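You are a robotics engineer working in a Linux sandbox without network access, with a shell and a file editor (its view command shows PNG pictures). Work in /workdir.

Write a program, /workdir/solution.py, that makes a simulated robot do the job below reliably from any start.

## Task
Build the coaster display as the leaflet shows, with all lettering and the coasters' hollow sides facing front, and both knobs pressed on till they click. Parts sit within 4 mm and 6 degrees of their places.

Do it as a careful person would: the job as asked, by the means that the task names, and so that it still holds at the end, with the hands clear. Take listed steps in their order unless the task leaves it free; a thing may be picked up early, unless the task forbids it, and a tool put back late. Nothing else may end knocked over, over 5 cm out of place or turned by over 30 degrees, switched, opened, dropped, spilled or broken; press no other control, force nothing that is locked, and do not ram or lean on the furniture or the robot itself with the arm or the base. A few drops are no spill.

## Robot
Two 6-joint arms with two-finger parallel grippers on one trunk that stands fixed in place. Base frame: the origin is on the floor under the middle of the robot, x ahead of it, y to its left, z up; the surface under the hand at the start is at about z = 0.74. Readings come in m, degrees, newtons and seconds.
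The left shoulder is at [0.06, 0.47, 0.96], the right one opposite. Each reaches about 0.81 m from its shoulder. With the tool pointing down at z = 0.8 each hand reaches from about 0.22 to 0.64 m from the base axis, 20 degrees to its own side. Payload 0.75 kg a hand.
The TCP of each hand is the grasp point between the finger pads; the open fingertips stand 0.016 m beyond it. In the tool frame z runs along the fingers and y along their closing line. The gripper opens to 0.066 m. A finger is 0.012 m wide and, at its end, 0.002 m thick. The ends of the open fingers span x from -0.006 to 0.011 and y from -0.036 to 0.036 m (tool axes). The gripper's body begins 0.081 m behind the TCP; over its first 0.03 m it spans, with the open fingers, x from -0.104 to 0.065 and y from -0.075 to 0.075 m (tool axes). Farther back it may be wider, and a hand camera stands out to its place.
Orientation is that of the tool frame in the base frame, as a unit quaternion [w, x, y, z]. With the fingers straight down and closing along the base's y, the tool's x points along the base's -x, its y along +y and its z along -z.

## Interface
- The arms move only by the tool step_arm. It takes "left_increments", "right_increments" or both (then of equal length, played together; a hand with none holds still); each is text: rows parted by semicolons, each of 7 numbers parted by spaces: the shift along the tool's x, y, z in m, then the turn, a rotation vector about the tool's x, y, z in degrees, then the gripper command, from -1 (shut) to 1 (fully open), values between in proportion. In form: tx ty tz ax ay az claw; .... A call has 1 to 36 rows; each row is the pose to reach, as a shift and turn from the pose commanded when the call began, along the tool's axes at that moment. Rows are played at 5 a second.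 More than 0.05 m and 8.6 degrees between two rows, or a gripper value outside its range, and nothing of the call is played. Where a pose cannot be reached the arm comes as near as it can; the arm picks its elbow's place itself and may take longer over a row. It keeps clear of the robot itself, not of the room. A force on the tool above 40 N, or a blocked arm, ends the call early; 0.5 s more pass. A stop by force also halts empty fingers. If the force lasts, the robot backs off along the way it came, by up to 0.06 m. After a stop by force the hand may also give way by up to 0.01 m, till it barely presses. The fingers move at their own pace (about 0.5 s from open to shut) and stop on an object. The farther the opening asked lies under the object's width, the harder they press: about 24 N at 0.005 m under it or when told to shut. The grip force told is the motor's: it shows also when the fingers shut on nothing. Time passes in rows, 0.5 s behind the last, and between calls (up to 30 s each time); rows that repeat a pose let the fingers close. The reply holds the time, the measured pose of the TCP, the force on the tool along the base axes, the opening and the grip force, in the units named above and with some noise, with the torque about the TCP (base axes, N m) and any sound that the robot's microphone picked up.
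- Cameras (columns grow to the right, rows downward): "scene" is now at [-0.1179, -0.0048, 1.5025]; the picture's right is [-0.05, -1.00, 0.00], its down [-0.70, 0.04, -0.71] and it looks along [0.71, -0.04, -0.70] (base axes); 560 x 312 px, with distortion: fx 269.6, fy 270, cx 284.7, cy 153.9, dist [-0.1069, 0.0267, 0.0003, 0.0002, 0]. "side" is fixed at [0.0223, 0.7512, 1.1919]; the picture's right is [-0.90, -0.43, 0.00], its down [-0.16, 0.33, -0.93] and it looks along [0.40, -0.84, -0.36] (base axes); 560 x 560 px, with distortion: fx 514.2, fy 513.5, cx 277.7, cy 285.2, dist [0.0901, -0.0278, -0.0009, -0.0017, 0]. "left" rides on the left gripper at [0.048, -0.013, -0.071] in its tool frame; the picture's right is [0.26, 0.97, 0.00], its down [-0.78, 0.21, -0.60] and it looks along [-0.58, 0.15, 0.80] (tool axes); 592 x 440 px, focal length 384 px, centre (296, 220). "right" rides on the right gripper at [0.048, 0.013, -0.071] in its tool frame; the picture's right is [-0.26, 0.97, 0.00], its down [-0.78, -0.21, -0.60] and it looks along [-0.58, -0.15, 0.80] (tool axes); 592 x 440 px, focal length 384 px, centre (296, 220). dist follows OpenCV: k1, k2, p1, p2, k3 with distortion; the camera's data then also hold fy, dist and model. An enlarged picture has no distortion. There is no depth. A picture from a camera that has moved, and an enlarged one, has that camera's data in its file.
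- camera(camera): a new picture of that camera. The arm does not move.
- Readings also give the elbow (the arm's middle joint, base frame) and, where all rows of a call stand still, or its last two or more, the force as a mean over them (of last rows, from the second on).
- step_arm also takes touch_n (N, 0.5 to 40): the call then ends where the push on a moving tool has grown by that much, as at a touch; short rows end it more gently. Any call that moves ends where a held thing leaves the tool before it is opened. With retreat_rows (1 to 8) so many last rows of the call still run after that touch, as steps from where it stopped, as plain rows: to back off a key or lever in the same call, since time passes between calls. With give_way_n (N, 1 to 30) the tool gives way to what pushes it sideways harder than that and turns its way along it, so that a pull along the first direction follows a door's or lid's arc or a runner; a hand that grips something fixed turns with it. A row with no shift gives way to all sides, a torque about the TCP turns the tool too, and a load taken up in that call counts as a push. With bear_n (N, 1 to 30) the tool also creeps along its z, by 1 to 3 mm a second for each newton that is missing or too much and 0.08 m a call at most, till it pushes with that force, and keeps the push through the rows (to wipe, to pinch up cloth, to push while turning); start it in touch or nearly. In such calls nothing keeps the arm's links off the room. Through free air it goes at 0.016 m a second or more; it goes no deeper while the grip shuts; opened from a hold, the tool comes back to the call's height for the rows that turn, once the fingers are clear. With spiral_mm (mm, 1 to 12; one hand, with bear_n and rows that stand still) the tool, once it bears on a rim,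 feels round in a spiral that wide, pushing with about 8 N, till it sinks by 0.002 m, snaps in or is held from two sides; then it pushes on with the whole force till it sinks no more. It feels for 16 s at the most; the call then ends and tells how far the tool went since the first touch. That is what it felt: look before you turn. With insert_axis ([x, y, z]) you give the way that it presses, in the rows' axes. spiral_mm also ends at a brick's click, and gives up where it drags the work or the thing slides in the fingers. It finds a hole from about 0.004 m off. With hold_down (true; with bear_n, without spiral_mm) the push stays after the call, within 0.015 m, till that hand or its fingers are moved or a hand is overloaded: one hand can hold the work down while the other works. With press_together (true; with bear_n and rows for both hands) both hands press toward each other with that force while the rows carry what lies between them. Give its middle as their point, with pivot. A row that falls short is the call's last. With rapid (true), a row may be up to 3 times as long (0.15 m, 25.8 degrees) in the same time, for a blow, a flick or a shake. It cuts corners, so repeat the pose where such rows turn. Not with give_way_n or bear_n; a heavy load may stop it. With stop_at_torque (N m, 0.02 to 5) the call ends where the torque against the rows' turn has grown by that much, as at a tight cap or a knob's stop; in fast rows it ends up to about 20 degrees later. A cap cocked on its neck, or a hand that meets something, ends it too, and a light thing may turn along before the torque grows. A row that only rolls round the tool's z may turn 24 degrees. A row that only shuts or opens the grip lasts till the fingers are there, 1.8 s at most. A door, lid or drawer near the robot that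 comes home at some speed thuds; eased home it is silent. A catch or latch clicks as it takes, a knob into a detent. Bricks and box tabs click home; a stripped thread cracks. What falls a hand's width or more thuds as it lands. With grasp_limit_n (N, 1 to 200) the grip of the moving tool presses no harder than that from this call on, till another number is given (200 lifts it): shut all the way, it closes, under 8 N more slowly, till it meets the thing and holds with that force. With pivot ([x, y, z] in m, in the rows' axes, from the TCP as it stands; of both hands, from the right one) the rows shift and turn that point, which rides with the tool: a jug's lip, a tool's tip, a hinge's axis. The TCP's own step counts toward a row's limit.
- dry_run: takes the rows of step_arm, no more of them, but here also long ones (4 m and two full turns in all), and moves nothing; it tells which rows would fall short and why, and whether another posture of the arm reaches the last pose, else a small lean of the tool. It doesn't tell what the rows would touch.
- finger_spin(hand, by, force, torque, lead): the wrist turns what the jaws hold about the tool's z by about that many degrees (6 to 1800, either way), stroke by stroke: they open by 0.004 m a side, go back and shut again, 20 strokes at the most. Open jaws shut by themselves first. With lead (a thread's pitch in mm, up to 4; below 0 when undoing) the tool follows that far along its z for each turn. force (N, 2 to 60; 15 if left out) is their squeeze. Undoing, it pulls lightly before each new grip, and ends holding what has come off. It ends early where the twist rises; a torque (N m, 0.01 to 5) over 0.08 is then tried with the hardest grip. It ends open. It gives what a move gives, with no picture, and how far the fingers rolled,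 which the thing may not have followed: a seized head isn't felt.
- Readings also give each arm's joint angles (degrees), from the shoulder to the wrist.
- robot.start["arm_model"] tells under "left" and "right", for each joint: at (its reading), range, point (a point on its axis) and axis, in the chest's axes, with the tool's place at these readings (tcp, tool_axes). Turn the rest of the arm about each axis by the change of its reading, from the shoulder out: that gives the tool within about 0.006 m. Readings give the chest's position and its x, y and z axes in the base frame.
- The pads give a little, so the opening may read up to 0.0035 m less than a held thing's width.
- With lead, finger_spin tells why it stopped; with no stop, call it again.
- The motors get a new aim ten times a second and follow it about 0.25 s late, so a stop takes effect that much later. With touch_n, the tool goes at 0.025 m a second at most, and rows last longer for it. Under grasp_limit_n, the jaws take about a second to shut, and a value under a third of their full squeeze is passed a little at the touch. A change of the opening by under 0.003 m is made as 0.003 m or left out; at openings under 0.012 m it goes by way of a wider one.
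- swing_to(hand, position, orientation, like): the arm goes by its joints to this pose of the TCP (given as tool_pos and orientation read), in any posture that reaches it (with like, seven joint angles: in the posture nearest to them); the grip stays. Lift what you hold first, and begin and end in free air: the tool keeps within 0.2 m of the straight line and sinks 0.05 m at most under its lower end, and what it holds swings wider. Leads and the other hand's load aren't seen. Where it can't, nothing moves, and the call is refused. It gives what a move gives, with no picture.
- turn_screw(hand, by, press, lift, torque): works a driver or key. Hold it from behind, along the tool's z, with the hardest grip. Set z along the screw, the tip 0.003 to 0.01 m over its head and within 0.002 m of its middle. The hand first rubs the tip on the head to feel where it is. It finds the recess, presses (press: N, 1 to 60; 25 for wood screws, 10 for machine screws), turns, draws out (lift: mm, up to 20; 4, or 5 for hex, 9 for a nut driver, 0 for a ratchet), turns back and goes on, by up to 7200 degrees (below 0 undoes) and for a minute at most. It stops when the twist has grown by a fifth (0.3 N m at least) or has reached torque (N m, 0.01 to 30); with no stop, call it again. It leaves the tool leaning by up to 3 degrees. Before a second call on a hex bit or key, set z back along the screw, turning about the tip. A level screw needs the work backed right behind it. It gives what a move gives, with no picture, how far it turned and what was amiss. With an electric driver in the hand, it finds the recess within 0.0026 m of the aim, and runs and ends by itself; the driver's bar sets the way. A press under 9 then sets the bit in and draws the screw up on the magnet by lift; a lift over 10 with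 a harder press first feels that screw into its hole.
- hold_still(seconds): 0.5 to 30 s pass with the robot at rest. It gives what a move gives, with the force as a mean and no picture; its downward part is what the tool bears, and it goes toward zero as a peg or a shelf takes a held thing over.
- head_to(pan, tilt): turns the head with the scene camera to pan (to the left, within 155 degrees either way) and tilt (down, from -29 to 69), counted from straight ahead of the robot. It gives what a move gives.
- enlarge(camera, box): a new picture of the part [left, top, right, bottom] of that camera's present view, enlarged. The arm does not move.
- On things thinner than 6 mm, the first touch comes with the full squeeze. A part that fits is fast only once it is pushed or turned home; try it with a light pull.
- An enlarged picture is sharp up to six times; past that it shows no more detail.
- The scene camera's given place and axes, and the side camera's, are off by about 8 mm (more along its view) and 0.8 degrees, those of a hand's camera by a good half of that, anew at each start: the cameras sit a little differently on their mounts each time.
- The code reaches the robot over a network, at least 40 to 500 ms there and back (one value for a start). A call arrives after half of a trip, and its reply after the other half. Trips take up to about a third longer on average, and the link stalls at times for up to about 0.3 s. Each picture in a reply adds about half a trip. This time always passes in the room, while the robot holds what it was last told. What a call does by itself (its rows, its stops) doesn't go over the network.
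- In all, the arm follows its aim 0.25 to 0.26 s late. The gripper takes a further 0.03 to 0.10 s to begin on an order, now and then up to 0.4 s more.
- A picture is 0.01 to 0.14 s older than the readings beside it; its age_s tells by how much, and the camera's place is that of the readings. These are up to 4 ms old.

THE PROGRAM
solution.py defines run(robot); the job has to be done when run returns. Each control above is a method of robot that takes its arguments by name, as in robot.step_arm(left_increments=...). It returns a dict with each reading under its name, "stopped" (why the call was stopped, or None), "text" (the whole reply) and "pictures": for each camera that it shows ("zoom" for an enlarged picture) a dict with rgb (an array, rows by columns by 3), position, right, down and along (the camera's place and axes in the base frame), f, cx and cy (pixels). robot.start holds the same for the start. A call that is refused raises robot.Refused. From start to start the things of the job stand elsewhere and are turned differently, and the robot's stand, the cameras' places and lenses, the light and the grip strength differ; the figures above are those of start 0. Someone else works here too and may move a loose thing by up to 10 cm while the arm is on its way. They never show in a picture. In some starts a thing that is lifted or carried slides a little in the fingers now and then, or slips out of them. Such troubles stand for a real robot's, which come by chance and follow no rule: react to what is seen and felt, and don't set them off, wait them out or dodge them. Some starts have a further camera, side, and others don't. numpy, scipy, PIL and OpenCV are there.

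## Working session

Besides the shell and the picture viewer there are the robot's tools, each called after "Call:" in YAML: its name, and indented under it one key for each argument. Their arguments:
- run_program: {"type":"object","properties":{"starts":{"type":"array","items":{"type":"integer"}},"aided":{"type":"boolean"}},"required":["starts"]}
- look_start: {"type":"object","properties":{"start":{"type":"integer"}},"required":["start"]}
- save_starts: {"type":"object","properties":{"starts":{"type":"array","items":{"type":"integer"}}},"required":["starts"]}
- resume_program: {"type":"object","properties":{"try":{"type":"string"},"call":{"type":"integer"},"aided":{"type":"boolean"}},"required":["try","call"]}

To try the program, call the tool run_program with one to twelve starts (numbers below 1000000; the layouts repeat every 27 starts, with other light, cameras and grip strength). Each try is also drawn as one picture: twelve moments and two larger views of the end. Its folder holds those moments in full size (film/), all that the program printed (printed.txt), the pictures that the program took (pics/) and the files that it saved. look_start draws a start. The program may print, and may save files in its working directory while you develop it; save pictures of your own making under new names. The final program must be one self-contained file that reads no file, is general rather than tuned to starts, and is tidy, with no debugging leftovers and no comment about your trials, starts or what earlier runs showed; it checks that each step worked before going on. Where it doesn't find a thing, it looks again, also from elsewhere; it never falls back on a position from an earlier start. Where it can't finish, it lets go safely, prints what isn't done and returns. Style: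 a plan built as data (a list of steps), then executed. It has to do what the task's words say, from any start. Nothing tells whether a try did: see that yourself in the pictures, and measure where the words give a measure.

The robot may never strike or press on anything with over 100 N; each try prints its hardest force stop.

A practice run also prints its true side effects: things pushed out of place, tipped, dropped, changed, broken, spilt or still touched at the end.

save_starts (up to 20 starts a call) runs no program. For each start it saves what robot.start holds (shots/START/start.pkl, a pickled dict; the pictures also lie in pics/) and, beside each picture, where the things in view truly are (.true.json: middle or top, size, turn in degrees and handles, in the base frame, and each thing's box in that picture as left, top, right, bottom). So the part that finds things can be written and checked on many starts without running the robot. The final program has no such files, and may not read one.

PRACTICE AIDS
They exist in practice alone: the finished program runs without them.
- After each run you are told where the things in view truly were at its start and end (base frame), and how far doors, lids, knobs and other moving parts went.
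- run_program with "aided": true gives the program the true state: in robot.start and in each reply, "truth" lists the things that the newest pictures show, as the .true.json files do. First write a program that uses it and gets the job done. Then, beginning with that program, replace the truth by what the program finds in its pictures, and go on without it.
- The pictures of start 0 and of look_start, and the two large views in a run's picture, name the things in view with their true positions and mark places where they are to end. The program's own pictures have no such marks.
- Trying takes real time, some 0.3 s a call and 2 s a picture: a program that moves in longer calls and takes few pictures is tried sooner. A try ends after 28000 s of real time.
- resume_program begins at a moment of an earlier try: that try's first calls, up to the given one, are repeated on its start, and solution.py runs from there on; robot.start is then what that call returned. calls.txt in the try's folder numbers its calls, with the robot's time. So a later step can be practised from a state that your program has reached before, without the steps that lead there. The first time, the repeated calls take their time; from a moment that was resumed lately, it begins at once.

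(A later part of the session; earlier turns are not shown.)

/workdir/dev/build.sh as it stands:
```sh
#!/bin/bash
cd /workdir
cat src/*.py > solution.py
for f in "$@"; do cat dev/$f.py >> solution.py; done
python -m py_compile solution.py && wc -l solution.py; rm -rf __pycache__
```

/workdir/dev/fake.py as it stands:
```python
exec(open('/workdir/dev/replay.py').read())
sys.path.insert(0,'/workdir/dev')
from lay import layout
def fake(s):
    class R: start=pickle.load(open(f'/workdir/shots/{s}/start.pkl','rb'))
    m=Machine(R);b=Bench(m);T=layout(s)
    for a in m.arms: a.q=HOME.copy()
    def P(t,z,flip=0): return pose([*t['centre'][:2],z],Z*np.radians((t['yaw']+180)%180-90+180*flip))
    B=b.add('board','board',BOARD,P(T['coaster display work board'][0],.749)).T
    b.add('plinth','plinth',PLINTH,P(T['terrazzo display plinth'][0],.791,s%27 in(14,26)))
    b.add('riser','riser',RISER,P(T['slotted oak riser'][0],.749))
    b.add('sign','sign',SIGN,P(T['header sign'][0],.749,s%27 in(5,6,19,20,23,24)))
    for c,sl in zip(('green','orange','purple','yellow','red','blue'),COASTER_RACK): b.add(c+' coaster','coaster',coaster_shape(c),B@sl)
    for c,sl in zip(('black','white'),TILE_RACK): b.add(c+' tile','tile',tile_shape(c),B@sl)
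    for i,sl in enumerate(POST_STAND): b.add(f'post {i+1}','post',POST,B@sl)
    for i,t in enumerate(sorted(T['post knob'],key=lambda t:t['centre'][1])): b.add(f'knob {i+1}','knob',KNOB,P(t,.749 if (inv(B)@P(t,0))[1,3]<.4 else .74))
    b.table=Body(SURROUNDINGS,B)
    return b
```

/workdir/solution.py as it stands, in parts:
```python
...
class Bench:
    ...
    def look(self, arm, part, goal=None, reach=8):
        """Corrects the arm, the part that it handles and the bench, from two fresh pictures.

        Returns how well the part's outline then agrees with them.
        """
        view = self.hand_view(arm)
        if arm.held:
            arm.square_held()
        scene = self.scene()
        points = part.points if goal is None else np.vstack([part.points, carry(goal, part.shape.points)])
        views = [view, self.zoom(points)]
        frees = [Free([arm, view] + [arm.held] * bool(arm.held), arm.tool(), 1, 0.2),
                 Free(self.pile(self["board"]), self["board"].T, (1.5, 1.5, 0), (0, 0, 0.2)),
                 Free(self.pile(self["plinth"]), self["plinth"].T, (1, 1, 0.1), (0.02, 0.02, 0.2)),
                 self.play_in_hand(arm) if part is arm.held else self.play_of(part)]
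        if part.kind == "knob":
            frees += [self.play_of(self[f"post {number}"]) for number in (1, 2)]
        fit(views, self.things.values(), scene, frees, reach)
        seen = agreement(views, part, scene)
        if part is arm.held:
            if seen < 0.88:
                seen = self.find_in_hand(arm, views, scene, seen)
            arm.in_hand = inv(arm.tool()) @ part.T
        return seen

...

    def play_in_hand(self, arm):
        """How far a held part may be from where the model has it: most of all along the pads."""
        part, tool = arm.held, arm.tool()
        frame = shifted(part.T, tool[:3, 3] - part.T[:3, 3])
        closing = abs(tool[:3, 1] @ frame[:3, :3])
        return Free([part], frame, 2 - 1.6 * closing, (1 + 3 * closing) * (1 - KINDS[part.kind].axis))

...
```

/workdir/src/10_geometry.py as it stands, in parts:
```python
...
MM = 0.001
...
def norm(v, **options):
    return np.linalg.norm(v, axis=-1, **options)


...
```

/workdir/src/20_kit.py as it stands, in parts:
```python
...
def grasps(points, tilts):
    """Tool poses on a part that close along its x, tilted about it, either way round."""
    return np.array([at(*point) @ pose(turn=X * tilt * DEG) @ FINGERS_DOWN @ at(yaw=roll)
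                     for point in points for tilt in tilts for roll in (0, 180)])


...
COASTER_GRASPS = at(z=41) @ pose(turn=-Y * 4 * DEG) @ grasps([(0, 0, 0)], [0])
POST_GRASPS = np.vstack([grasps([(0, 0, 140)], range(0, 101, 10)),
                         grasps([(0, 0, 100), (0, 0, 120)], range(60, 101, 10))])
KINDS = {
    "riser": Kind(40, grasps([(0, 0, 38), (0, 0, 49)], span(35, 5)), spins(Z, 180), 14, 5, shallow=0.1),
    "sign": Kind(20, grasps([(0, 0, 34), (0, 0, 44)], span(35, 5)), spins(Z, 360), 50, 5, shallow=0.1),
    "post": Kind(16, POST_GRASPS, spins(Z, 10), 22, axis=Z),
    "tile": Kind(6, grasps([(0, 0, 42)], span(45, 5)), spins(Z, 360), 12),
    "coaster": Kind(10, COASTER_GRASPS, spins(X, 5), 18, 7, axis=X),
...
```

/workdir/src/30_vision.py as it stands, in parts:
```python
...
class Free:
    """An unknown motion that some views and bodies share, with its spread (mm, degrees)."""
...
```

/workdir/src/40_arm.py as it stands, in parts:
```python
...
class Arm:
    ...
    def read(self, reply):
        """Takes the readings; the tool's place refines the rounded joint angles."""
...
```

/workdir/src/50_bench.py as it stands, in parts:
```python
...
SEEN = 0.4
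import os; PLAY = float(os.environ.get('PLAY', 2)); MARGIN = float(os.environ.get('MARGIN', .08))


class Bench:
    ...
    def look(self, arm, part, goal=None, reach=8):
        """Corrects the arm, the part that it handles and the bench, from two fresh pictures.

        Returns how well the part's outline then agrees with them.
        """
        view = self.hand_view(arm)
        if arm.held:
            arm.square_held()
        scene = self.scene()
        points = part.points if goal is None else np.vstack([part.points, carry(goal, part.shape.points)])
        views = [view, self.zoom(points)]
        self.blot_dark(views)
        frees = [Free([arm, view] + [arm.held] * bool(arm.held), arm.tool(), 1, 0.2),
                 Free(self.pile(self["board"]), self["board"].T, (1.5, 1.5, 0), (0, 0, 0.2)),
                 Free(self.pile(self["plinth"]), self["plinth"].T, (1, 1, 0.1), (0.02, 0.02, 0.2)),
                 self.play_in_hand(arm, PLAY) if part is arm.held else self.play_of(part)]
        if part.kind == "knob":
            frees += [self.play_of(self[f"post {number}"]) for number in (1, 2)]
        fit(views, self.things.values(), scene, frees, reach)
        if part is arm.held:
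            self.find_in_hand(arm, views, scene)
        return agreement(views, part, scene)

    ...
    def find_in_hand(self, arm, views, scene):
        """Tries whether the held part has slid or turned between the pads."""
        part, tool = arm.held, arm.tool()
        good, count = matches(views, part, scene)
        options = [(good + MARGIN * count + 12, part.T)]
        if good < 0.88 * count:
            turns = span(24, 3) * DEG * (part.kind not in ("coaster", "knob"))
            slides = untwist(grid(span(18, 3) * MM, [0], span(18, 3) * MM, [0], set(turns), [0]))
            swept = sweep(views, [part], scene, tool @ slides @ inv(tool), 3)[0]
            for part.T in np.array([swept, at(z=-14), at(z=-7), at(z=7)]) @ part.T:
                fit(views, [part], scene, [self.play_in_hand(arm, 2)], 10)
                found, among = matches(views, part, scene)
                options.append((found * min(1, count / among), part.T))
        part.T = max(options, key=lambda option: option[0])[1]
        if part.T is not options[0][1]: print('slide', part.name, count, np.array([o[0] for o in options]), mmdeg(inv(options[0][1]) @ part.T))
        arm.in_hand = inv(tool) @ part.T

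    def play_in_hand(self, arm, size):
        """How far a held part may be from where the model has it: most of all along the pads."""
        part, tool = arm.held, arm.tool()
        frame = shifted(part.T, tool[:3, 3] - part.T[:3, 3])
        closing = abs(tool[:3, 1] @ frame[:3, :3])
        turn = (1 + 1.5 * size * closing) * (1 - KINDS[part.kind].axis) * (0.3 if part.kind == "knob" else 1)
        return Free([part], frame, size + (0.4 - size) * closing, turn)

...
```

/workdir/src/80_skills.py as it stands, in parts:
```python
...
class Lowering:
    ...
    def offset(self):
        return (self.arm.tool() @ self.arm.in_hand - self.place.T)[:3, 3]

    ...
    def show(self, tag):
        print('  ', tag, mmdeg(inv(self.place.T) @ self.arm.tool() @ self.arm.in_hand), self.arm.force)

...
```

```bash
cd /workdir; cat src/80_skills.py src/90_plan.py
```

```text
# ---------------------------------------------------------------------------
# Skills
# ---------------------------------------------------------------------------

def make_room(bench, arm):
    for other in bench.arms:
        if other is not arm and abs(other.q - HOME).max() > 5 * DEG:
            travel(bench, other, HOME)


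def withdraw(bench):
    for arm in bench.arms:
        travel(bench, arm, HOME)


def reach_for(bench, arm, part, kind, hold):
    """Brings the open fingers to either side of a part."""
    machine = bench.machine
    machine.grip([arm], kind.gap)
    travel(bench, arm, arm.solve(part.T @ hold @ BACK_OFF))
    if bench.is_loose(part) and bench.follow(part) or bench.look(arm, part, reach=12) < SEEN:
        raise Failed(f"the {part.name} is not where it was")
    machine.glide(arm, part.T @ hold @ at(z=-28), 0.004)
    for short in (23, 18, 13, 8, 4, 1, 0):
        goal = part.T @ hold @ at(z=-short)
        machine.creep(arm, goal, 0.3)
        if norm((goal - arm.tool())[:3, 3]) > (5 + short / 2) * MM:
            raise Failed(f"the {arm.side} hand does not get to the {part.name}")
    if bench.is_loose(part) and bench.follow(part):
        raise Failed(f"the {part.name} has been moved")


def check_grip(arm, part, kind):
    if abs(arm.opening / MM - kind.width + 1.5) > 4.5:
        raise Failed(f"the {arm.side} hand did not close on the {part.name}")


def take(bench, part, way):
    """Grips a part and lifts it clear."""
    machine, arm, kind = bench.machine, way.arm, KINDS[part.kind]
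    make_room(bench, arm)
    reach_for(bench, arm, part, kind, way.hold)
    machine.grip([arm], 0)
    machine.clicked = False
    print('  grip', arm.opening, mmdeg(inv(part.T @ way.hold) @ arm.tool()))
    check_grip(arm, part, kind)
    arm.origin = Place(part.base, inv(part.base.T) @ part.T, kind.sink * MM * (not bench.is_loose(part)))
    arm.held, arm.hold, arm.in_hand, part.base = part, way.hold, inv(arm.tool()) @ part.T, None
    machine.lift(arm, kind.sink * MM + HOVER)
    bench.look(arm, part)
    check_hold(arm)


def tool_for(arm, goal):
    """The tool's pose that puts the held part at a goal."""
    return goal @ inv(arm.in_hand)


class Lowering:
    """Brings a held part down into a place, by sight and by touch."""

    def __init__(self, bench, arm, place, aside):
        self.bench, self.machine, self.arm, self.part = bench, bench.machine, arm, arm.held
        self.aside = place.T[:3, :2] @ aside * MM
        kind = KINDS[self.part.kind]
        cost = visit_costs(bench, arm, kind, tool_for(arm, place.T @ kind.turns), [self.part])
        if not np.isfinite(cost).any():
            raise Failed(f"the {arm.side} hand cannot bring the {self.part.name} to its place")
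        self.place = Place(place.base, place.seat @ kind.turns[cost.argmin()], place.sink)

    def above(self, height):
        return shifted(tool_for(self.arm, self.place.T), self.aside + Z * height)

    def offset(self):
        return (self.arm.tool() @ self.arm.in_hand - self.place.T)[:3, 3]

    def watch(self):
        self.bench.look(self.arm, self.part, self.place.T)
        check_hold(self.arm)

    def show(self, tag):
        print('  ', tag, mmdeg(inv(self.place.T) @ self.arm.tool() @ self.arm.in_hand), self.arm.force)

    def approach(self):
        """Comes to just above the place, and returns the height last aimed at."""
        arm, sink = self.arm, self.place.sink
        travel(self.bench, arm, arm.solve(self.above(sink + HOVER + 12 * MM)))
        plinth = self.bench["plinth"]
        if self.place.base in self.bench.pile(plinth) and self.bench.follow(plinth):
            travel(self.bench, arm, arm.solve(self.above(sink + HOVER + 12 * MM)))
        self.watch()
        self.machine.glide(arm, self.above(sink + HOVER), 0.003)
        level, watched = sink + HOVER, False
        while self.offset()[2] > sink + 4 * MM and level > sink - 10 * MM:
            level -= 3 * MM
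            self.machine.creep(arm, self.above(level))
            if not watched and self.offset()[2] < sink + 11 * MM:
                watched = True
                self.watch()
        self.show('entry')
        return level

    def sink(self, level, enough):
        """Goes down till the part rests no higher than enough; wiggles it where it catches."""
        arm, wiggles, stalls = self.arm, 0, 0
        while wiggles < 5 and level > -25 * MM:
            before = self.offset()[2]
            level -= 7 * MM if 6 * MM < before < self.place.sink - 8 * MM else 3 * MM
            self.machine.creep(arm, self.above(level), 0)
            self.show('%.0f' % (level / MM))
            stalls = stalls + 1 if self.offset()[2] > before - 1.2 * MM else 0
            while (stalls > 2 or stalls and arm.force[2] > 5) and wiggles < 5:
                before = self.offset()[2]
                if before < min(enough, (2.5 + 1.5 * wiggles) * MM):
                    return
                wiggles += 1
                toward = np.clip(-1000 * self.offset(), -2, 2) * [1, 1, 0]
                circle = ring(1.5 + 0.6 * wiggles, -wiggles / 2, sides=8) + toward
                self.machine.push(arm, self.above(level), [*circle, 0 * Z])
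                self.show('wiggle')
                stalls *= self.offset()[2] > before - 1.5 * MM

    def press(self):
        """Pushes down ever harder till a click is heard."""
        for force in (5, 10, 15, 20, 25, 30):
            self.machine.push(self.arm, self.above(0), [-Z * force] * 2)
            self.show('press %d' % force)
            if self.machine.clicked:
                return True
        return False


def check_hold(arm):
    if arm.opening < (KINDS[arm.held.kind].width - 5) * MM:
        part, arm.held = arm.held, None
        raise Failed(f"the {part.name} slipped out of the fingers")


def let_go(bench, arm, place):
    """Opens the fingers, draws them back and checks that the part has stayed in its place."""
    machine, part = bench.machine, arm.held
    machine.relax([arm])
    machine.grip([arm], KINDS[part.kind].gap)
    arm.held, part.base, part.T = None, place.base, place.T
    machine.glide(arm, arm.tool() @ BACK_OFF, 0.008)
    seen = bench.look(arm, part)
    print('  left', seen, mmdeg(inv(place.T) @ part.T))
    if seen < SEEN:
        raise Failed(f"the {part.name} did not stay in its place")


def put(bench, arm, place):
    """Sets the held part into a place; a knob on a post is pressed till it clicks."""
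    arm.target, snaps = place, place.base.kind == "post"
    enough = 7 * MM if snaps else np.clip(0.4 * place.sink, 4 * MM, 6 * MM)
    for aside in ((0, 0), (0, 0), (2.5, 0), (-2.5, 0), (0, 2.5), (0, -2.5)):
        lowering = Lowering(bench, arm, place, aside)
        bench.machine.clicked = False
        lowering.sink(lowering.approach(), enough)
        lowering.watch()
        lowering.show('seen')
        home = lowering.offset()[2] < enough + 1 * MM
        if snaps:
            home = bench.machine.clicked or home and lowering.press()
        if home:
            return let_go(bench, arm, lowering.place)
        bench.machine.relax([arm])
        bench.machine.lift(arm, place.sink + HOVER - lowering.offset()[2])
    raise Failed(f"the {arm.held.name} does not go in")


def move(bench, part, way):
    if not np.isfinite(way.cost):
        raise Failed(f"no hand can move the {part.name}")
    print(part.name, way.arm.side, '%.2f' % way.cost, len(bench.machine.robot.log))
    take(bench, part, way)
    put(bench, way.arm, way.place)


def set_down(bench, arm):
    """Puts a held part back where it came from, or else on whatever is right below it."""
    machine = bench.machine
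    machine.relax([arm])
    if arm.held.kind == "knob" and machine.clicked:
        return let_go(bench, arm, arm.target)
    try:
        machine.lift(arm, KINDS[arm.held.kind].sink * MM + HOVER)
        machine.swing(arm, arm.q - sag(arm.q))
        put(bench, arm, arm.origin)
    except Failed:
        if arm.held:
            machine.touch_down(arm)


def tilt_of(plinth):
    """The angle by which the plinth's far side hangs lower than its near side."""
    return np.arcsin(plinth.T[0, 2])


def levelled(plinth):
    """The plinth's pose once its far side is raised, about its nearer feet."""
    feet = at(-FEET * np.sign(plinth.T[0, 0]), 0, -PLINTH_HEIGHT)
    return pose((plinth.T @ feet)[:3, 3], Z * heading(plinth.T)) @ inv(feet)


def haul(bench, holds, T, forces):
    """Aims both hands at their holds on the plinth at pose T, and adds a force for each."""
    bench.machine.play({arm: [arm.solve(T @ hold) - sag(arm.q) + arm.yielding(forces[arm])]
                        for arm, hold in holds.items()}, 0.006)


def raise_far_side(bench, holds):
    """Pulls up ever harder till the plinth's far feet clear the board; returns the force."""
    plinth = bench["plinth"]
    level = levelled(plinth)
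    for force in range(6, 27, 2):
        haul(bench, holds, level, {arm: Z * force for arm in holds})
        fit([bench.zoom(plinth.points)], [plinth], bench.scene(), [bench.play_of(plinth)])
        print('  raise', force, tilt_of(plinth) / DEG, [(arm.force, arm.opening, (arm.tool() - level @ holds[arm])[:3, 3] / MM) for arm in holds])
        if tilt_of(plinth) < -0.7 * DEG:
            plinth.T = level
            return force
    raise Failed("the plinth's far side does not rise")


def slide_plinth(bench, goal, lifted=False):
    """Slides the plinth to a goal with both hands, which take part of its weight."""
    machine, plinth = bench.machine, bench["plinth"]
    choice = [HANDLES[int(plinth.T[0, 0] < 0)]] if lifted else HANDLES
    handles = {arm: best_handle(bench, arm, goal, choice) for arm in bench.arms}
    make_room(bench, bench.arms[0])
    for arm, (handle, hold) in handles.items():
        reach_for(bench, arm, plinth, handle, hold)
    machine.grip(bench.arms, 0)
    print([arm.opening for arm in bench.arms])
    for arm, (handle, _) in handles.items():
        check_grip(arm, plinth, handle)
    holds = {arm: inv(plinth.T) @ arm.tool() for arm in bench.arms}
    upward = Z * (raise_far_side(bench, holds) if lifted else 5)
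    start, pulls = plinth.T, {arm: np.zeros(3) for arm in bench.arms}
    for _ in range(40):
        left = norm((goal - plinth.T)[:2, 3])
        if left < 10 * MM:
            break
        target = between(plinth.T, goal, min(1, 0.015 / left))
        haul(bench, holds, target, {arm: upward + pull for arm, pull in pulls.items()})
        for arm, (handle, _) in handles.items():
            check_grip(arm, plinth, handle)
            pull = 0.9 * pulls[arm] + 200 * (target @ holds[arm] - arm.tool())[:3, 3] * [1, 1, 0]
            pulls[arm] = pull * min(1, 22 / norm(pull))
        now = np.array([arm.tool()[:3, 3] for arm in holds])
        then = np.array([(start @ hold)[:3, 3] for hold in holds.values()])
        (x, y, _), (u, v, _) = now[0] - now[1], then[0] - then[1]
        plinth.T = (pose(now.mean(0) * [1, 1, 0], Z * (np.arctan2(y, x) - np.arctan2(v, u)))
                    @ pose(-then.mean(0) * [1, 1, 0]) @ start)
        print('   haul %.0f' % (left / MM), [(arm.force, round((arm.tool() - target @ holds[arm])[2, 3] / MM)) for arm in holds])
    haul(bench, holds, plinth.T, {arm: 0 * Z for arm in holds})
    machine.relax(bench.arms)
    for arm, (handle, _) in handles.items():
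        machine.grip([arm], handle.gap)
        machine.glide(arm, arm.tool() @ BACK_OFF, 0.008)
    withdraw(bench)
    bench.review()
    print('  slid', mmdeg(inv(goal) @ plinth.T), mmdeg(bench["board"].T))
    if norm((goal - plinth.T)[:2, 3]) > 25 * MM or lifted and tilt_of(plinth) > 2 * DEG:
        raise Failed("the plinth did not follow the hands")


# ---------------------------------------------------------------------------
# The steps
# ---------------------------------------------------------------------------

def building_site(bench):
    """Where on the board the plinth is within easy reach of both hands."""
    board = bench["board"]
    x, y = board.T[:2, 3] / MM
    turned = abs(heading(bench["plinth"].T)) > np.pi / 2
    return Place(board, at(max(-100, 360 - x), np.clip(-y, -35, 35), PLINTH_HEIGHT, 180 * turned))


def place_of(bench, name):
    """The place of a part in the display; post 1 and knob 1 go on the robot's right."""
    plinth, (kind, *number) = bench["plinth"], name.split()
    sink = KINDS[bench[name].kind].sink * MM
    if kind == "knob":
        return Place(bench[f"post {number[0]}"], inv(SEATS["post 1"]) @ SEATS["knob 1"], sink)
    if kind == "post" and plinth.T[1, 1] < 0:
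        name = f"post {3 - int(number[0])}"
    return Place(plinth, SEATS[name], sink)


def find_things(bench):
    for arm in bench.arms:
        bench.machine.swing(arm, HOME)
    for pan, tilt in ((0, 52), (14, 48), (-14, 48), (0, 60)):
        bench.turn_head(pan, tilt)
        if bench.survey():
            return
    raise Failed("the kit is not in sight")


def sightings(bench, body):
    """Pictures from ever more sides, each with the places in it where a thing may be."""
    yield [bench.zoom(body.points, 0.12)], [body.T[:3, 3]]
    yield [bench.zoom(bench["board"].points, 0.1)], bench.on_board((-110, 110), span(440, 220))
    for point in (body.middle, *bench.on_board([0], (-330, 0, 330))):
        arm = bench.arms[int(point[1] < 0)]
        make_room(bench, arm)
        for q in viewpoints(bench, arm, point, 3):
            travel(bench, arm, q)
            yield [bench.hand_view(arm)], [point]


def locate(bench, name):
    """Makes sure that a loose thing is where the model has it, and looks for it if it is not."""
    body = bench[name]
    before = body.T, body.base
    for views, places in sightings(bench, body):
        bench.follow(body, views, places)
        if agreement(views, body, bench.scene()) > SEEN:
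            return
        body.T, body.base = before
    raise Failed(f"the {name} is nowhere to be seen")


def set_aside(bench, name):
    """Moves a part out of the plinth's way, if it is in it."""
    part, plinth, site = bench[name], bench["plinth"], building_site(bench)
    points = carry(part.T, skin(part.shape))
    sweep_of_plinth = [Body(PLINTH, T) for T in between(plinth.T, site.T, np.linspace(0, 1, 5))]
    if clearance(points[None], np.zeros(len(points)), sweep_of_plinth)[0] > (0.012 if part.kind == "knob" else 0.039):
        return
    if part.kind == "knob":
        spots = [Place(bench["board"], at(x, y)) for x in (0, 45) for y in (290, 330, 370)]
        way = cheapest(best_carry(bench, part, part.T, spot) for spot in spots if is_free(bench, part, spot))
    else:
        spots = [Place(bench.table, at(10, side * y, -BOARD_THICKNESS, yaw))
                 for side in (1, -1) for y in (445, 505) for yaw in (90, -90)]
        later = Place(site.base, site.seat @ SEATS[name])
        way = best_stopover(bench, part, spots, later, [plinth, bench["riser"], bench["sign"]])
    move(bench, part, way)


def draw_plinth_near(bench):
    """Brings the plinth within reach; feet that stand off the board are first lifted onto it."""
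    plinth, inward = bench["plinth"], -bench["board"].T[:3, 0]
    if tilt_of(plinth) > 2 * DEG:
        if bench.overhang() > 12 * MM:
            slide_plinth(bench, shifted(plinth.T, inward * (bench.overhang() + 4 * MM)))
        slide_plinth(bench, shifted(levelled(plinth), inward * (bench.overhang() + 35 * MM)), lifted=True)
    site = building_site(bench).T
    if norm(plinth.points - carry(site, PLINTH.points)).max() > 25 * MM:
        slide_plinth(bench, site)


def stopovers(bench, part):
    """Places on the display where one hand can leave a part for the other."""
    if part.kind == "knob":
        front = -44 if bench["plinth"].T[0, 0] > 0 else 95
        return [Place(bench["plinth"], at(front, y, 0 if front < 0 else -PLINTH_HEIGHT))
                for y in (-178, -140, -105, 105, 140, 178)]
    return [place_of(bench, other.name) for other in bench.things.values()
            if other.kind == part.kind and other is not part]


def mount(bench, name):
    """Puts a part in its place in the display, by way of the other hand if that is far easier."""
    part, place = bench[name], place_of(bench, name)
    if part.base is place.base and norm((part.T - place.T)[:3, 3]) < 6 * MM:
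        return
    if bench.is_loose(part):
        locate(bench, name)
    way = best_carry(bench, part, part.T, place)
    if way.cost > 2.5:
        detour = best_stopover(bench, part, stopovers(bench, part), place)
        if detour.cost + 1 < way.cost:
            move(bench, part, detour)
            way = best_carry(bench, part, part.T, place)
    move(bench, part, way)


PLAN = [
    (find_things,),
    (calibrate,),
    (locate, "knob 1", "knob 2"),
    (set_aside, "riser", "sign", "knob 1", "knob 2"),
    (draw_plinth_near,),
    (mount, "riser"),
    (mount, "post 1", "post 2"),
    (mount, "black tile", "white tile"),
    (mount, "purple coaster", "blue coaster", "green coaster"),
    (mount, "yellow coaster", "orange coaster", "red coaster"),
    (mount, "sign"),
    (mount, "knob 1", "knob 2"),
    (withdraw,),
]


def recover(bench):
    """Frees the hands, takes them home and looks again where things are."""
    machine = bench.machine
    for arm in bench.arms:
        if arm.held:
            set_down(bench, arm)
        if abs(arm.q - HOME).max() > 5 * DEG:
            machine.relax([arm])
            machine.grip([arm], min(FULL_OPENING, max(arm.gap, arm.opening + 14 * MM)))
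            arm.held = None
            machine.glide(arm, arm.tool() @ BACK_OFF, 0.008)
            machine.swing(arm, arm.q - sag(arm.q))
    withdraw(bench)
    bench.review()


def execute(bench):
    for action, *names in PLAN:
        if action is mount and bench[names[0]].kind != "knob":
            source = np.mean([bench[name].T[1, 3] for name in names])
            names.sort(key=lambda name: -abs(place_of(bench, name).T[1, 3] - source))
        for arguments in [[name] for name in names] or [[]]:
            for tries_left in (2, 1, 0):
                try:
                    action(bench, *arguments)
                    break
                except Failed as trouble:
                    print("TROUBLE", trouble, len(bench.machine.robot.log))
                    recover(bench)
                    if not tries_left:
                        raise


def run(robot):
    execute(Bench(Machine(robot)))
```

```bash
cd /workdir; cat dev/debug.py dev/t3.py; cat dev/bench.py; cat dev/all.txt; ls dev runs
```

```text
# ======================= development hooks =======================
import pickle, time, os
np.set_printoptions(precision=2, suppress=True, linewidth=170)
def overlay(view, bodies, scene, sc=2):
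    im = (np.clip(view.image[..., ::-1], 0, 1.25) * 204).astype('u1')
    im = cv2.resize(im, None, fx=sc, fy=sc, interpolation=cv2.INTER_CUBIC)
    for line in outlines([view], bodies, scene, 4):
        off, w = line.edges(3)
        for u, o, k in zip(line.pixels(line.body.T), off, w):
            col = (255, 255, 0) if k > .2 and abs(o) < 1.3 else (255, 0, 255)
            cv2.circle(im, tuple(np.round(((u + .5) * sc - .5) * 8).astype(int)), 6, col, -1, cv2.LINE_AA, 3)
    return im
def sheet(name, ims, cols=3):
    H = max(i.shape[0] for i in ims); W = max(i.shape[1] for i in ims)
    ims = [cv2.copyMakeBorder(i, 0, H - i.shape[0], 0, W - i.shape[1], 0) for i in ims]
    ims += [ims[0] * 0] * (-len(ims) % cols)
    cv2.imwrite(name, np.vstack([np.hstack(ims[i:i + cols]) for i in range(0, len(ims), cols)]), [cv2.IMWRITE_JPEG_QUALITY, 88] if name.endswith('jpg') else [])
def mmdeg(T): return twist(T) / np.repeat([MM, DEG], 3)
KEYS = {'plinth': 'plinth', 'riser': 'riser', 'sign': 'header', 'board': 'board', 'post': 'sign post', 'knob': 'knob'}
def truth_error(bench, truth, names=None):
    tb = [t for t in truth if 'board' in t['name']]
    if not tb: return 'no board'
    tb = tb[0]; B = pose([*tb['centre'][:2], .749], Z * np.radians(tb['yaw'] + 90)); out = []
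    for n, b in bench.things.items():
        if names and n not in names: continue
        key = KEYS.get(b.kind) or (n.split()[0] + (' display' if b.kind == 'coaster' else ' price'))
        mine = carry(inv(bench['board'].T), b.middle[None])[0]
        c = [carry(inv(B), np.array([t['centre']]))[0] for t in truth if key in t['name']]
        if c and n != 'board':
            e = min((mine - x for x in c), key=norm) / MM
            out.append('%s(%.0f %.0f %.0f)' % (n.replace(' ', '')[:6], *e))
    return ' '.join(out)
class Recorder:
    def __init__(s, robot): s.r = robot; s.start = robot.start; s.Refused = robot.Refused; s.log = []; s.truth = robot.start.get('truth'); s.t = 0
    def __getattr__(s, name):
        def f(**k):
            r = getattr(s.r, name)(**k); s.log.append((name, k, r))
            s.t = r.get('t', s.t)
            if r.get('truth'): s.truth = r['truth']
            return r
        return f
    def save(s): pickle.dump((s.start, s.log), open('rec.pkl', 'wb'))
LOOKS = []; STATES = []
def trace():
    old_fit, old_look = fit, Bench.look
    last = {}
    def f(views, *a, **k):
        last['v'] = views; return old_fit(views, *a, **k)
    globals()['fit'] = f
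    def look(self, arm, part, *a, **k):
        before = part.T.copy(); A = arm.T.copy(); tool = arm.tool()
        R = self.machine.robot
        STATES.append((pickle.dumps(state_of(self)), R.i if hasattr(type(R), 'is_replay') else len(R.log), arm.side, part.name, a, k))
        r = old_look(self, arm, part, *a, **k)
        n = len(LOOKS)
        print('   look', n, part.name, '%.2f' % r, 'part', mmdeg(inv(before) @ part.T), 'arm', (arm.tool() - tool)[:3, 3] / MM)
        ims = [overlay(v, self.things.values(), self.scene(), 1) for v in last['v']]
        ims = [cv2.resize(i, None, fx=330 / i.shape[0], fy=330 / i.shape[0], interpolation=cv2.INTER_AREA) for i in ims]
        im = np.hstack(ims); cv2.putText(im, '%d %s %.2f' % (n, part.name, r), (4, 16), 0, .55, (0, 255, 0), 2)
        LOOKS.append(cv2.imencode('.jpg', im, [cv2.IMWRITE_JPEG_QUALITY, 92])[1])
        return r
    Bench.look = look
def dump(b):
    pickle.dump(LOOKS, open('looks.pkl', 'wb')); pickle.dump(STATES, open('states.pkl', 'wb'))
    pickle.dump(state_of(b), open('state.pkl', 'wb'))
def state_of(b):
    return dict(table=b.table.T if b.table else np.eye(4), head=b.head, white=b.white, things=[(x.name, x.kind, x.T, x.base and x.base.name) for x in b.things.values()],
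                arms=[{**{k: v for k, v in vars(a).items() if k not in ('origin', 'target')}, 'held': a.held and a.held.name} for a in b.arms])
def restore(b, st):
    b.head, b.white, b.table = st['head'], st['white'], Body(SURROUNDINGS, st['table'])
    for n, k, T, base in st['things']:
        b.add(n, k, coaster_shape(n.split()[0]) if k == 'coaster' else tile_shape(n.split()[0]) if k == 'tile' else globals()[k.upper()], T)
    for n, k, T, base in st['things']: b[n].base = b.things.get(base)
    for a, d in zip(b.arms, st['arms']): vars(a).update(d); a.held = a.held and b[a.held]
def run(robot):
    import traceback
    R = Recorder(robot); trace(); b = Bench(Machine(R))
    out = open('log.txt', 'w'); real = print
    def log(*a):
        real(*a, file=out); out.flush()
        if not str(a[0]).startswith(' '): LINES.append(' '.join(map(str, a)))
    globals()['print'] = log; LINES = []; t0 = time.process_time()
    try: execute(b)
    except Failed as f: print('FAILED', f)
    except Exception as e: print(' ', traceback.format_exc()); print('CRASH', repr(e))
    print(' cpu', time.process_time() - t0)
    R.save(); real(*[l[:90] for l in LINES[:-1] if l.startswith(('TROUBLE', 'back'))], LINES[-1], sep=' | '); dump(b)
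exec(open('/workdir/dev/replay.py').read())
from multiprocessing import Pool
import os
real=print
NAMES={'plinth':'plinth','riser':'riser','sign':'header','post':'sign post','knob':'knob'}
def err(b,part,truth):
    key=NAMES.get(part.kind) or (part.name.split()[0]+(' display' if part.kind=='coaster' else ' price'))
    P=[t for t in truth if 'plinth' in t['name']]; C=[np.array(t['centre']) for t in truth if key in t['name']]
    if not P or not C: return None
    pm=(b['plinth'].T@at(z=-14))[:3,3]
    return min(((part.middle-pm)-(c-P[0]['centre']) for c in C),key=norm)/MM
def one(run):
    global print
    at_look(run,0); R,S=_cache[run]; out=[]; chain=None; sl=[]
    print=lambda *a: sl.append(a)
    for n in range(len(S)):
        d=pickle.loads(S[n][0])['arms'][S[n][2]=='right']
        if not d['held']: chain=None; continue
        if KINDSEL and not any(k in S[n][3] for k in KINDSEL): continue
        b,arm,part,a,k=at_look(run,n)
        if chain is not None: arm.in_hand=chain; arm.looks=looks
        else: arm.looks=0
        sl.clear(); b.scene(); prev=arm.in_hand
        r=b.look(arm,part,*a,**k); chain=arm.in_hand; looks=arm.looks
        truth=[t for j in (R.i-1,) for t in R.log[j][2].get('truth',[])]
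        e=err(b,part,truth) if a else None
        out.append((run,n,part.name,part.kind,r,e,bool(sl),mmdeg(inv(prev)@chain),bool(a) and abs((part.T-b['plinth'].T)[1,3])<.2))
    return out
KINDSEL=os.environ.get('K','').split()
with Pool(2) as p: O=[o for l in p.map(one,sys.argv[1:],1) for o in l]
pickle.dump(O,open('/workdir/dev/bench.pkl','wb'))
for kind in ('riser','sign','post','tile','coaster','knob'):
    L=[o for o in O if o[3]==kind]; E=np.array([o[5] for o in L if o[5] is not None and o[8]])
    if len(E): real('%-8s n=%d agree med %.2f p10 %.2f slides %d mean'%(kind,len(L),np.median([o[4] for o in L]),np.percentile([o[4] for o in L],10),sum(o[6] for o in L)),E.mean(0),'sd',E.std(0),'max',abs(E).max(0))
for o in O:
    if (o[6] and (norm(o[7][:3])>2.5 or norm(o[7][3:])>4)) or (o[5] is not None and o[8] and abs(o[5]).max()>float(os.environ.get('T',3.2))): real(o[0],o[1],o[2],'%.2f'%o[4],'err',o[5] if o[5] is None else o[5].round(1),'SLIDE'*o[6],o[7].round(1))
023_start41 023_start48 021_start8 021_start4 021_start7 021_start26 020_start0 020_start1 020_start3
dev:
a.png
all.txt
armfit.py
armfit2.py
b.png
ba0.py
ba1.py
base.py
base2.py
bench.pkl
bench.py
build.sh
c.png
cad.py
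crop.py
debug.py
e1.py
e2.py
e3.py
eng.py
fake.py
feas.py
k.py
kin0.py
kp.py
lay.py
looks.py
m.py
mont.py
o1.txt
o2.txt
one.py
rect.py
replay.py
surv.py
t1.py
t2.py
t3.py
x.py
y.py

runs:
017_start2
018_start2
019_start1
020_start0
020_start1
020_start3
021_start14
021_start21
021_start26
021_start4
021_start7
021_start8
023_start41
023_start48
```

```bash
cd /workdir; sed -i 's/options = \[(good + MARGIN \* count + 12, part.T)\]/options = [(good + max(MARGIN * count, 12), part.T)]/' src/50_bench.py; dev/build.sh debug t3; cat dev/replay.py; time MARGIN=.08 python dev/bench.py $(cat dev/all.txt)
```

```text
1960 solution.py
import pickle,sys,glob
exec(''.join(open(f).read() for f in sorted(glob.glob('/workdir/src/*.py')))+open('/workdir/dev/debug.py').read())
def load(run): return pickle.load(open(glob.glob(f'/workdir/runs/{run}*/rec.pkl')[0],'rb'))
class Replay:
    class Refused(Exception): pass
    is_replay=True
    def __init__(s,run): s.start,s.log=load(run); s.i=0
    def __getattr__(s,name):
        def f(**k):
            n,kk,r=s.log[s.i]; s.i+=1
            assert n==name,(n,name,s.i)
            return r
        return f
def joint_history(run):
    """yields (side, aims of the call, q read after)"""
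    start,log=load(run); arms={s:Arm(s,start) for s in SIDES}
    for n,k,r in log:
        if 'left_tool_pos' in r:
            for a in arms.values(): a.read(r)
        if n=='swing_to':
            a=arms[k['hand']]; a.aim=np.delete(k['like'],2)*DEG*a.signs
        if n=='step_arm':
            for s,a in arms.items():
                if s+'_increments' in k:
                    rows=np.array([[float(v) for v in x.split()] for x in k[s+'_increments'].split(';')])
                    aims=inverse(forward(a.aim)@untwist(rows[:,:6]*np.repeat([1,DEG],3))); old=a.aim; a.aim=aims[-1]
                    yield s,old,aims,a.q.copy(),r
def bench_of(run):
    R=Replay(run);b=Bench(Machine(R));restore(b,pickle.load(open(glob.glob(f'/workdir/runs/{run}*/state.pkl')[0],'rb')));return b

_cache={}
def at_look(run,n):
    """bench just before look n, and a function that redoes the look"""
    if run not in _cache: _cache[run]=(Replay(run),pickle.load(open(glob.glob(f'/workdir/runs/{run}*/states.pkl')[0],'rb')))
    R,S=_cache[run]; st,i,side,name,a,k=S[n]
    R.i=i; b=Bench(Machine(R)); restore(b,pickle.loads(st))
    b.lens=[r for nm,kk,r in R.log[:i] if nm=='camera' and kk['camera']=='scene'][-1]['pictures']['scene']
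    arm=[x for x in b.arms if x.side==side][0]
    return b,arm,b[name],a,k
riser    n=72 agree med 0.97 p10 0.94 slides 0 mean [ 0.52  0.18 -0.15] sd [0.76 0.34 0.43] max [1.59 0.79 0.76]
sign     n=68 agree med 0.95 p10 0.87 slides 0 mean [1.23 0.59 0.32] sd [0.91 0.74 0.38] max [2.58 2.16 1.2 ]
post     n=68 agree med 0.90 p10 0.79 slides 6 mean [0.81 0.13 0.28] sd [1.27 0.5  1.27] max [4.96 1.31 7.19]
tile     n=70 agree med 0.83 p10 0.63 slides 0 mean [ 0.62 -0.29 -0.13] sd [1.02 0.53 0.75] max [2.25 1.38 3.1 ]
coaster  n=204 agree med 0.91 p10 0.73 slides 0 mean [ 0.96 -0.05  0.07] sd [0.85 0.46 0.47] max [2.72 1.44 1.91]
knob     n=148 agree med 0.94 p10 0.54 slides 0 mean [ 1.   -0.16 -1.45] sd [1.25 2.16 9.01] max [ 6.82 13.19 57.81]
021_start26 23 post 1 0.82 err None SLIDE [  2.9  -2.7 -14.1  -0.3  -1.8  -0.1]
021_start26 26 post 1 0.89 err [ 0.1 -1.3  0.2] SLIDE [-4.2 -2.   5.5 -0.5  1.2 -0. ]
020_start0 29 post 2 0.56 err None SLIDE [ 2.3 -0.9  9.6 -3.5  3.  -0.1]
020_start0 32 post 2 0.60 err [ 5.   0.7 -7.2] SLIDE [-10.   -4.8   7.5  -2.3   4.2   0.1]
020_start0 101 knob 1 0.00 err [  3.8 -12.9 -55.2]  [ 0.1 -0.1 -0.   0.   0.   0. ]
020_start1 29 post 2 0.49 err None SLIDE [ 0.3 -2.1  5.8 -4.7  0.9 -0.3]
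020_start1 96 knob 1 0.90 err [ 3.3  0.6 -0.5]  [-0.7  1.2 -0.9 -0.  -0.  -0. ]
020_start1 97 knob 1 0.93 err [3.3 1.3 0.4]  [-0.1  0.2 -0.3 -0.2 -0.1 -0. ]
020_start1 99 knob 1 0.96 err [3.4 1.  0.4]  [ 0.1 -0.   0.3 -0.4 -0.   0. ]
020_start1 100 knob 1 0.00 err [  6.6 -13.2 -57.8]  [ 0.2  0.1  0.   0.1 -0.2 -0. ]
020_start3 26 post 1 0.79 err [1.7 1.  3.9]  [-1.6 -1.  -4.7 -0.3  0.6  0. ]
020_start3 31 post 2 0.59 err None SLIDE [ 2.7 -3.2 -3.6 -4.1  2.  -0.1]
020_start3 101 knob 1 0.89 err [3.4 0.3 0. ]  [-0.4  0.2 -0.5  0.1 -0.1 -0. ]
020_start3 105 knob 1 0.00 err [  6.8 -12.7 -55.4]  [-0.  -0.1 -0.   0.1 -0.  -0. ]
real	1m52.770s
user	3m11.718s
sys	0m6.301s
```

```bash
cd /workdir; python - <<'E'
import re
def sub(f,a,b,n=1):
    s=open(f).read(); assert a in s,(f,a); open(f,'w').write(s.replace(a,b,n))
sub('src/50_bench.py',"import os; PLAY = float(os.environ.get('PLAY', 2)); MARGIN = float(os.environ.get('MARGIN', .08))\n","")
sub('src/50_bench.py',"max(MARGIN * count, 12)","max(0.08 * count, 12)")
sub('src/50_bench.py',"self.play_in_hand(arm, PLAY)","self.play_in_hand(arm)")
sub('src/50_bench.py',"self.play_in_hand(arm, 2)","self.play_in_hand(arm)")
sub('src/50_bench.py',"def play_in_hand(self, arm, size):","def play_in_hand(self, arm):")
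sub('src/50_bench.py',"""        turn = (1 + 1.5 * size * closing) * (1 - KINDS[part.kind].axis) * (0.3 if part.kind == "knob" else 1)
        return Free([part], frame, size + (0.4 - size) * closing, turn)""","""        turn = (1 + 3 * closing) * (1 - KINDS[part.kind].axis) * (0.3 if part.kind == "knob" else 1)
        return Free([part], frame, 2 - 1.6 * closing, turn)""")
sub('src/80_skills.py',"""    def watch(self):""","""    def astray(self):
        return norm(self.offset()[:2]) > 7 * MM or self.offset()[2] < -5 * MM

    def watch(self):""")
sub('src/80_skills.py',"""                self.show('wiggle')
""","""                self.show('wiggle')
                if self.astray():
                    return
""")
sub('src/80_skills.py',"home = lowering.offset()[2] < enough + 1 * MM\n","home = lowering.offset()[2] < enough + 1 * MM and not lowering.astray()\n")
sub('src/80_skills.py',"for force in range(6, 27, 2):","for force in range(6, 31, 2):")
sub('src/80_skills.py',"""    start, pulls = plinth.T, {arm: np.zeros(3) for arm in bench.arms}
    for _ in range(40):""","""    start, pulls = plinth.T, {arm: np.zeros(3) for arm in bench.arms}
    for stride in np.r_[5, 10, np.full(40, 15)] * MM:""")
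sub('src/80_skills.py',"min(1, 0.015 / left)","min(1, stride / left)")
sub('src/20_kit.py',"grasps([(0, 0, 140)], range(0, 101, 10))","grasps([(0, 0, 140)], range(30, 101, 10))")
E
cat dev/feas.py; grep -n "haul\|raise" runs/023_start48/log.txt | head -40
```

```text
exec(open('/workdir/dev/fake.py').read())
from multiprocessing import Pool
real=print
def one(s):
    global move,slide_plinth,print,locate
    out=[]; print=lambda *a:None
    b=fake(s); locate=lambda *a:None
    def move(bench,part,way):
        if not np.isfinite(way.cost): out.append('!!'+part.name); return
        if way.cost>2 or way.place.base.kind in('board','') or part.kind=='knob': out.append('%s %s %.1f'%(part.name.replace(' ','')[:5],way.arm.side[0],way.cost))
        part.T,part.base=way.place.T,way.place.base
    def slide_plinth(bench,goal,lifted=False):
        for arm in bench.arms:
            try:
                h,hold=best_handle(bench,arm,goal,HANDLES); out.append('%s%d'%('pin' if h is HANDLES[0] else 'WALL',round(np.degrees(np.arccos(-hold[2,2])))))
            except Failed: out.append('!!plinth')
        bench['plinth'].T=goal
    for action,*names in PLAN[3:-1]:
        if action is mount and b[names[0]].kind != "knob":
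            source = np.mean([b[name].T[1, 3] for name in names])
            names.sort(key=lambda name: -abs(place_of(b, name).T[1, 3] - source))
        for a in [[n] for n in names] or [[]]: action(b,*a)
    return '%d: '%s+', '.join(out)
with Pool(8) as p:
    for l in p.imap(one,[int(a) for a in sys.argv[1:]] or range(27)): real(l)
59:   haul 28 [(array([ 17.8, -12.5,  -9.1]), 1), (array([13.4,  7.4, -6.6]), 0)]
60:   haul 22 [(array([18. , -9.8, -7.1]), 2), (array([13.8,  7.2, -5.5]), 1)]
61:   haul 16 [(array([20.7, -9.4, -9.2]), 2), (array([13.8,  7.1, -8. ]), 1)]
62:   haul 11 [(array([18.3, -6.1, -7. ]), 3), (array([15.6,  7.5, -9.1]), 1)]
63:   haul 11 [(array([19.7, -7.3, -7.4]), 3), (array([15.9,  5.4, -7.8]), 1)]
80:  raise 6 3.632472426462228 [(array([ 9. , -4.7, -7.7]), 0.0078, array([ 2.59, -0.13, -4.7 ])), (array([ 9.9,  7.2, -7.8]), 0.0079, array([ 2.4 , -0.09, -5.37]))]
81:  raise 8 3.0029509710855735 [(array([ 4.3, -2.1, -6.9]), 0.0078, array([ 2.18, -0.41, -3.59])), (array([10.7,  7.3, -9.4]), 0.0079, array([ 1.87, -0.07, -4.46]))]
82:  raise 10 2.414130430393162 [(array([ 3.7, -1.5, -7.6]), 0.0077, array([ 1.6 , -0.38, -2.68])), (array([  3.8,   2.4, -10.2]), 0.0078, array([ 1.33, -0.37, -3.46]))]
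83:  raise 12 2.037997463250192 [(array([  1.9,  -1.2, -10.3]), 0.0077, array([ 1.26, -0.48, -2.17])), (array([ 1.3,  1.6, -8.8]), 0.0078, array([ 1.09, -0.3 , -2.85]))]
84:  raise 14 1.6817661458234734 [(array([  4.1,  -1.6, -13. ]), 0.0077, array([ 1.01, -0.49, -1.5 ])), (array([  2.3,   1.4, -10.5]), 0.0077, array([ 0.92, -0.2 , -2.34]))]
85:  raise 16 1.3639915807199965 [(array([  2.6,  -1.4, -11.8]), 0.0077, array([ 0.92, -0.49, -1.1 ])), (array([  1.1,   0.3, -12.2]), 0.0077, array([ 0.73, -0.35, -2.06]))]
86:  raise 18 0.9753057547520628 [(array([ -0.4,   1.1, -13.1]), 0.0077, array([ 1.08, -0.35, -0.58])), (array([ -0.6,  -0.8, -13.1]), 0.0077, array([ 0.66, -0.36, -1.56]))]
87:  raise 20 0.580238248602287 [(array([  0.4,   0.4, -13.4]), 0.0077, array([ 0.89, -0.35, -0.29])), (array([ -1.9,  -2.3, -13.6]), 0.0077, array([ 0.82, -0.2 , -0.95]))]
88:  raise 22 -0.13295172100417327 [(array([  0.4,  -0.1, -13.4]), 0.0077, array([ 1.43, -0.46,  0.7 ])), (array([ -0.6,  -1.5, -15.5]), 0.0077, array([ 1.34, -0.36,  0.02]))]
89:  raise 24 -1.1532903560966394 [(array([  0.5,   0.7, -11.3]), 0.0077, array([ 2.65, -0.83,  2.26])), (array([ -1.1,  -1.5, -19.3]), 0.0077, array([ 2.25, -0.67,  1.63]))]
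90:   haul 42 [(array([ 29.7, -18.5, -17.9]), 1), (array([ 27.8,  17.2, -14.8]), 1)]
91:   haul 47 [(array([ 18. ,  -6.6, -15.3]), 2), (array([ 18.5,   7.4, -13. ]), 1)]
92:   haul 44 [(array([ 25.1,  -9.4, -15.4]), 2), (array([ 28.1,  12.5, -14. ]), 1)]
93:   haul 44 [(array([ 21.9,  -6.1, -13.6]), 2), (array([ 23. ,   8.4, -14. ]), 1)]
94:   haul 42 [(array([ 23.1,  -5.4, -14.5]), 3), (array([ 21.9,   5.1, -13.1]), 2)]
95:   haul 39 [(array([ 20.7,  -3.3, -14. ]), 3), (array([ 23.9,   4. , -12.4]), 3)]
96:   haul 36 [(array([ 20.4,  -1.6, -12.8]), 3), (array([ 19.5,   1.2, -13.9]), 3)]
97:   haul 32 [(array([ 21. ,   0.9, -12.7]), 4), (array([ 19.4,   1.7, -12.1]), 3)]
98:   haul 28 [(array([ 18.4,   0.6, -12.6]), 4), (array([ 21.4,   1.3, -12.5]), 3)]
99:   haul 22 [(array([ 17.9,   1.6, -12.6]), 4), (array([ 20.2,  -0.5, -11.9]), 4)]
100:   haul 17 [(array([ 15.8,   3.6, -11.9]), 6), (array([ 20.1,  -0.4, -12. ]), 5)]
101:   haul 10 [(array([ 15.2,   3.6, -11. ]), 5), (array([ 19.5,   0.2, -12.5]), 5)]
118:   haul 140 [(array([13. , -9.8, -6.7]), 2), (array([14.8, 11. , -7.3]), 1)]
119:   haul 134 [(array([15.6, -8.7, -6.9]), 2), (array([12.8,  8.9, -5.6]), 2)]
120:   haul 129 [(array([14.7, -6.6, -5.1]), 1), (array([14.9,  8.2, -6.4]), 1)]
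121:   haul 123 [(array([16.6, -5.1, -4. ]), 1), (array([14.1,  6.5, -4.3]), 1)]
122:   haul 116 [(array([16.4, -6. , -5.5]), 1), (array([11.9,  2.2, -3.9]), 1)]
123:   haul 108 [(array([14.1, -2.2, -3.3]), 1), (array([15.1,  5.7, -6.1]), 1)]
124:   haul 100 [(array([12.6, -1.3, -4.3]), 1), (array([15.2,  6. , -4.8]), 1)]
125:   haul 92 [(array([18.5, -2.6, -4.4]), 1), (array([12.8,  4.2, -4.3]), 1)]
126:   haul 84 [(array([15.7, -0.6, -3.5]), 1), (array([14. ,  3.7, -4. ]), 1)]
127:   haul 77 [(array([17.8, -2.6, -4.1]), 1), (array([13.2,  2.5, -3.1]), 1)]
128:   haul 69 [(array([17.7, -1.4, -3.5]), 1), (array([14.1,  1.4, -2.9]), 1)]
129:   haul 61 [(array([16.8, -0.5, -2.7]), 1), (array([14.6,  1.6, -3. ]), 1)]
130:   haul 54 [(array([17.4, -1.3, -3.2]), 1), (array([12.4,  0.2, -2.2]), 1)]
```

```bash
cd /workdir; dev/build.sh debug t3; python dev/feas.py 0 5 6 10 11 14 22 24 26 18 2>&1 | tail -12
```

```text
1964 solution.py
0: riser r 0.1, sign l 0.2, pin30, pin40, knob1 l 4.4, knob1 r 2.7, knob2 l 0.8
5: riser r 0.1, sign l 0.2, pin30, pin40, knob1 l 4.4, knob1 r 2.7, knob2 l 0.8
6: riser l 0.1, sign l 0.2, pin30, WALL30, knob1 l 2.7, knob2 l 0.8
10: riser r 0.1, sign l 0.7, WALL35, pin40, knob1 l 3.4, knob1 r 0.9, knob2 l 0.8
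11: riser r 2.5, sign l 0.2, pin40, pin30, knob1 l 4.4, knob1 r 2.7, knob2 l 0.8
14: riser r 0.1, sign r 0.1, pin40, pin20, knob1 l 3.6, knob2 l 0.8
22: riser r 0.1, sign r 0.6, knob1 l 1.5, WALL35, pin40, knob1 l 4.0, knob1 r 2.3, knob2 l 0.8
24: riser r 0.2, sign l 2.2, knob1 l 1.5, WALL35, WALL15, post1 l 2.5, knob1 l 3.5, knob1 r 1.8, knob2 l 0.8
26: riser r 0.3, sign r 0.2, pin40, pin30, white l 2.5, knob1 l 6.5, knob1 r 2.3, knob2 l 0.8
18: riser l 0.1, sign r 0.4, pin30, WALL25, knob1 l 4.4, knob2 l 0.8
```

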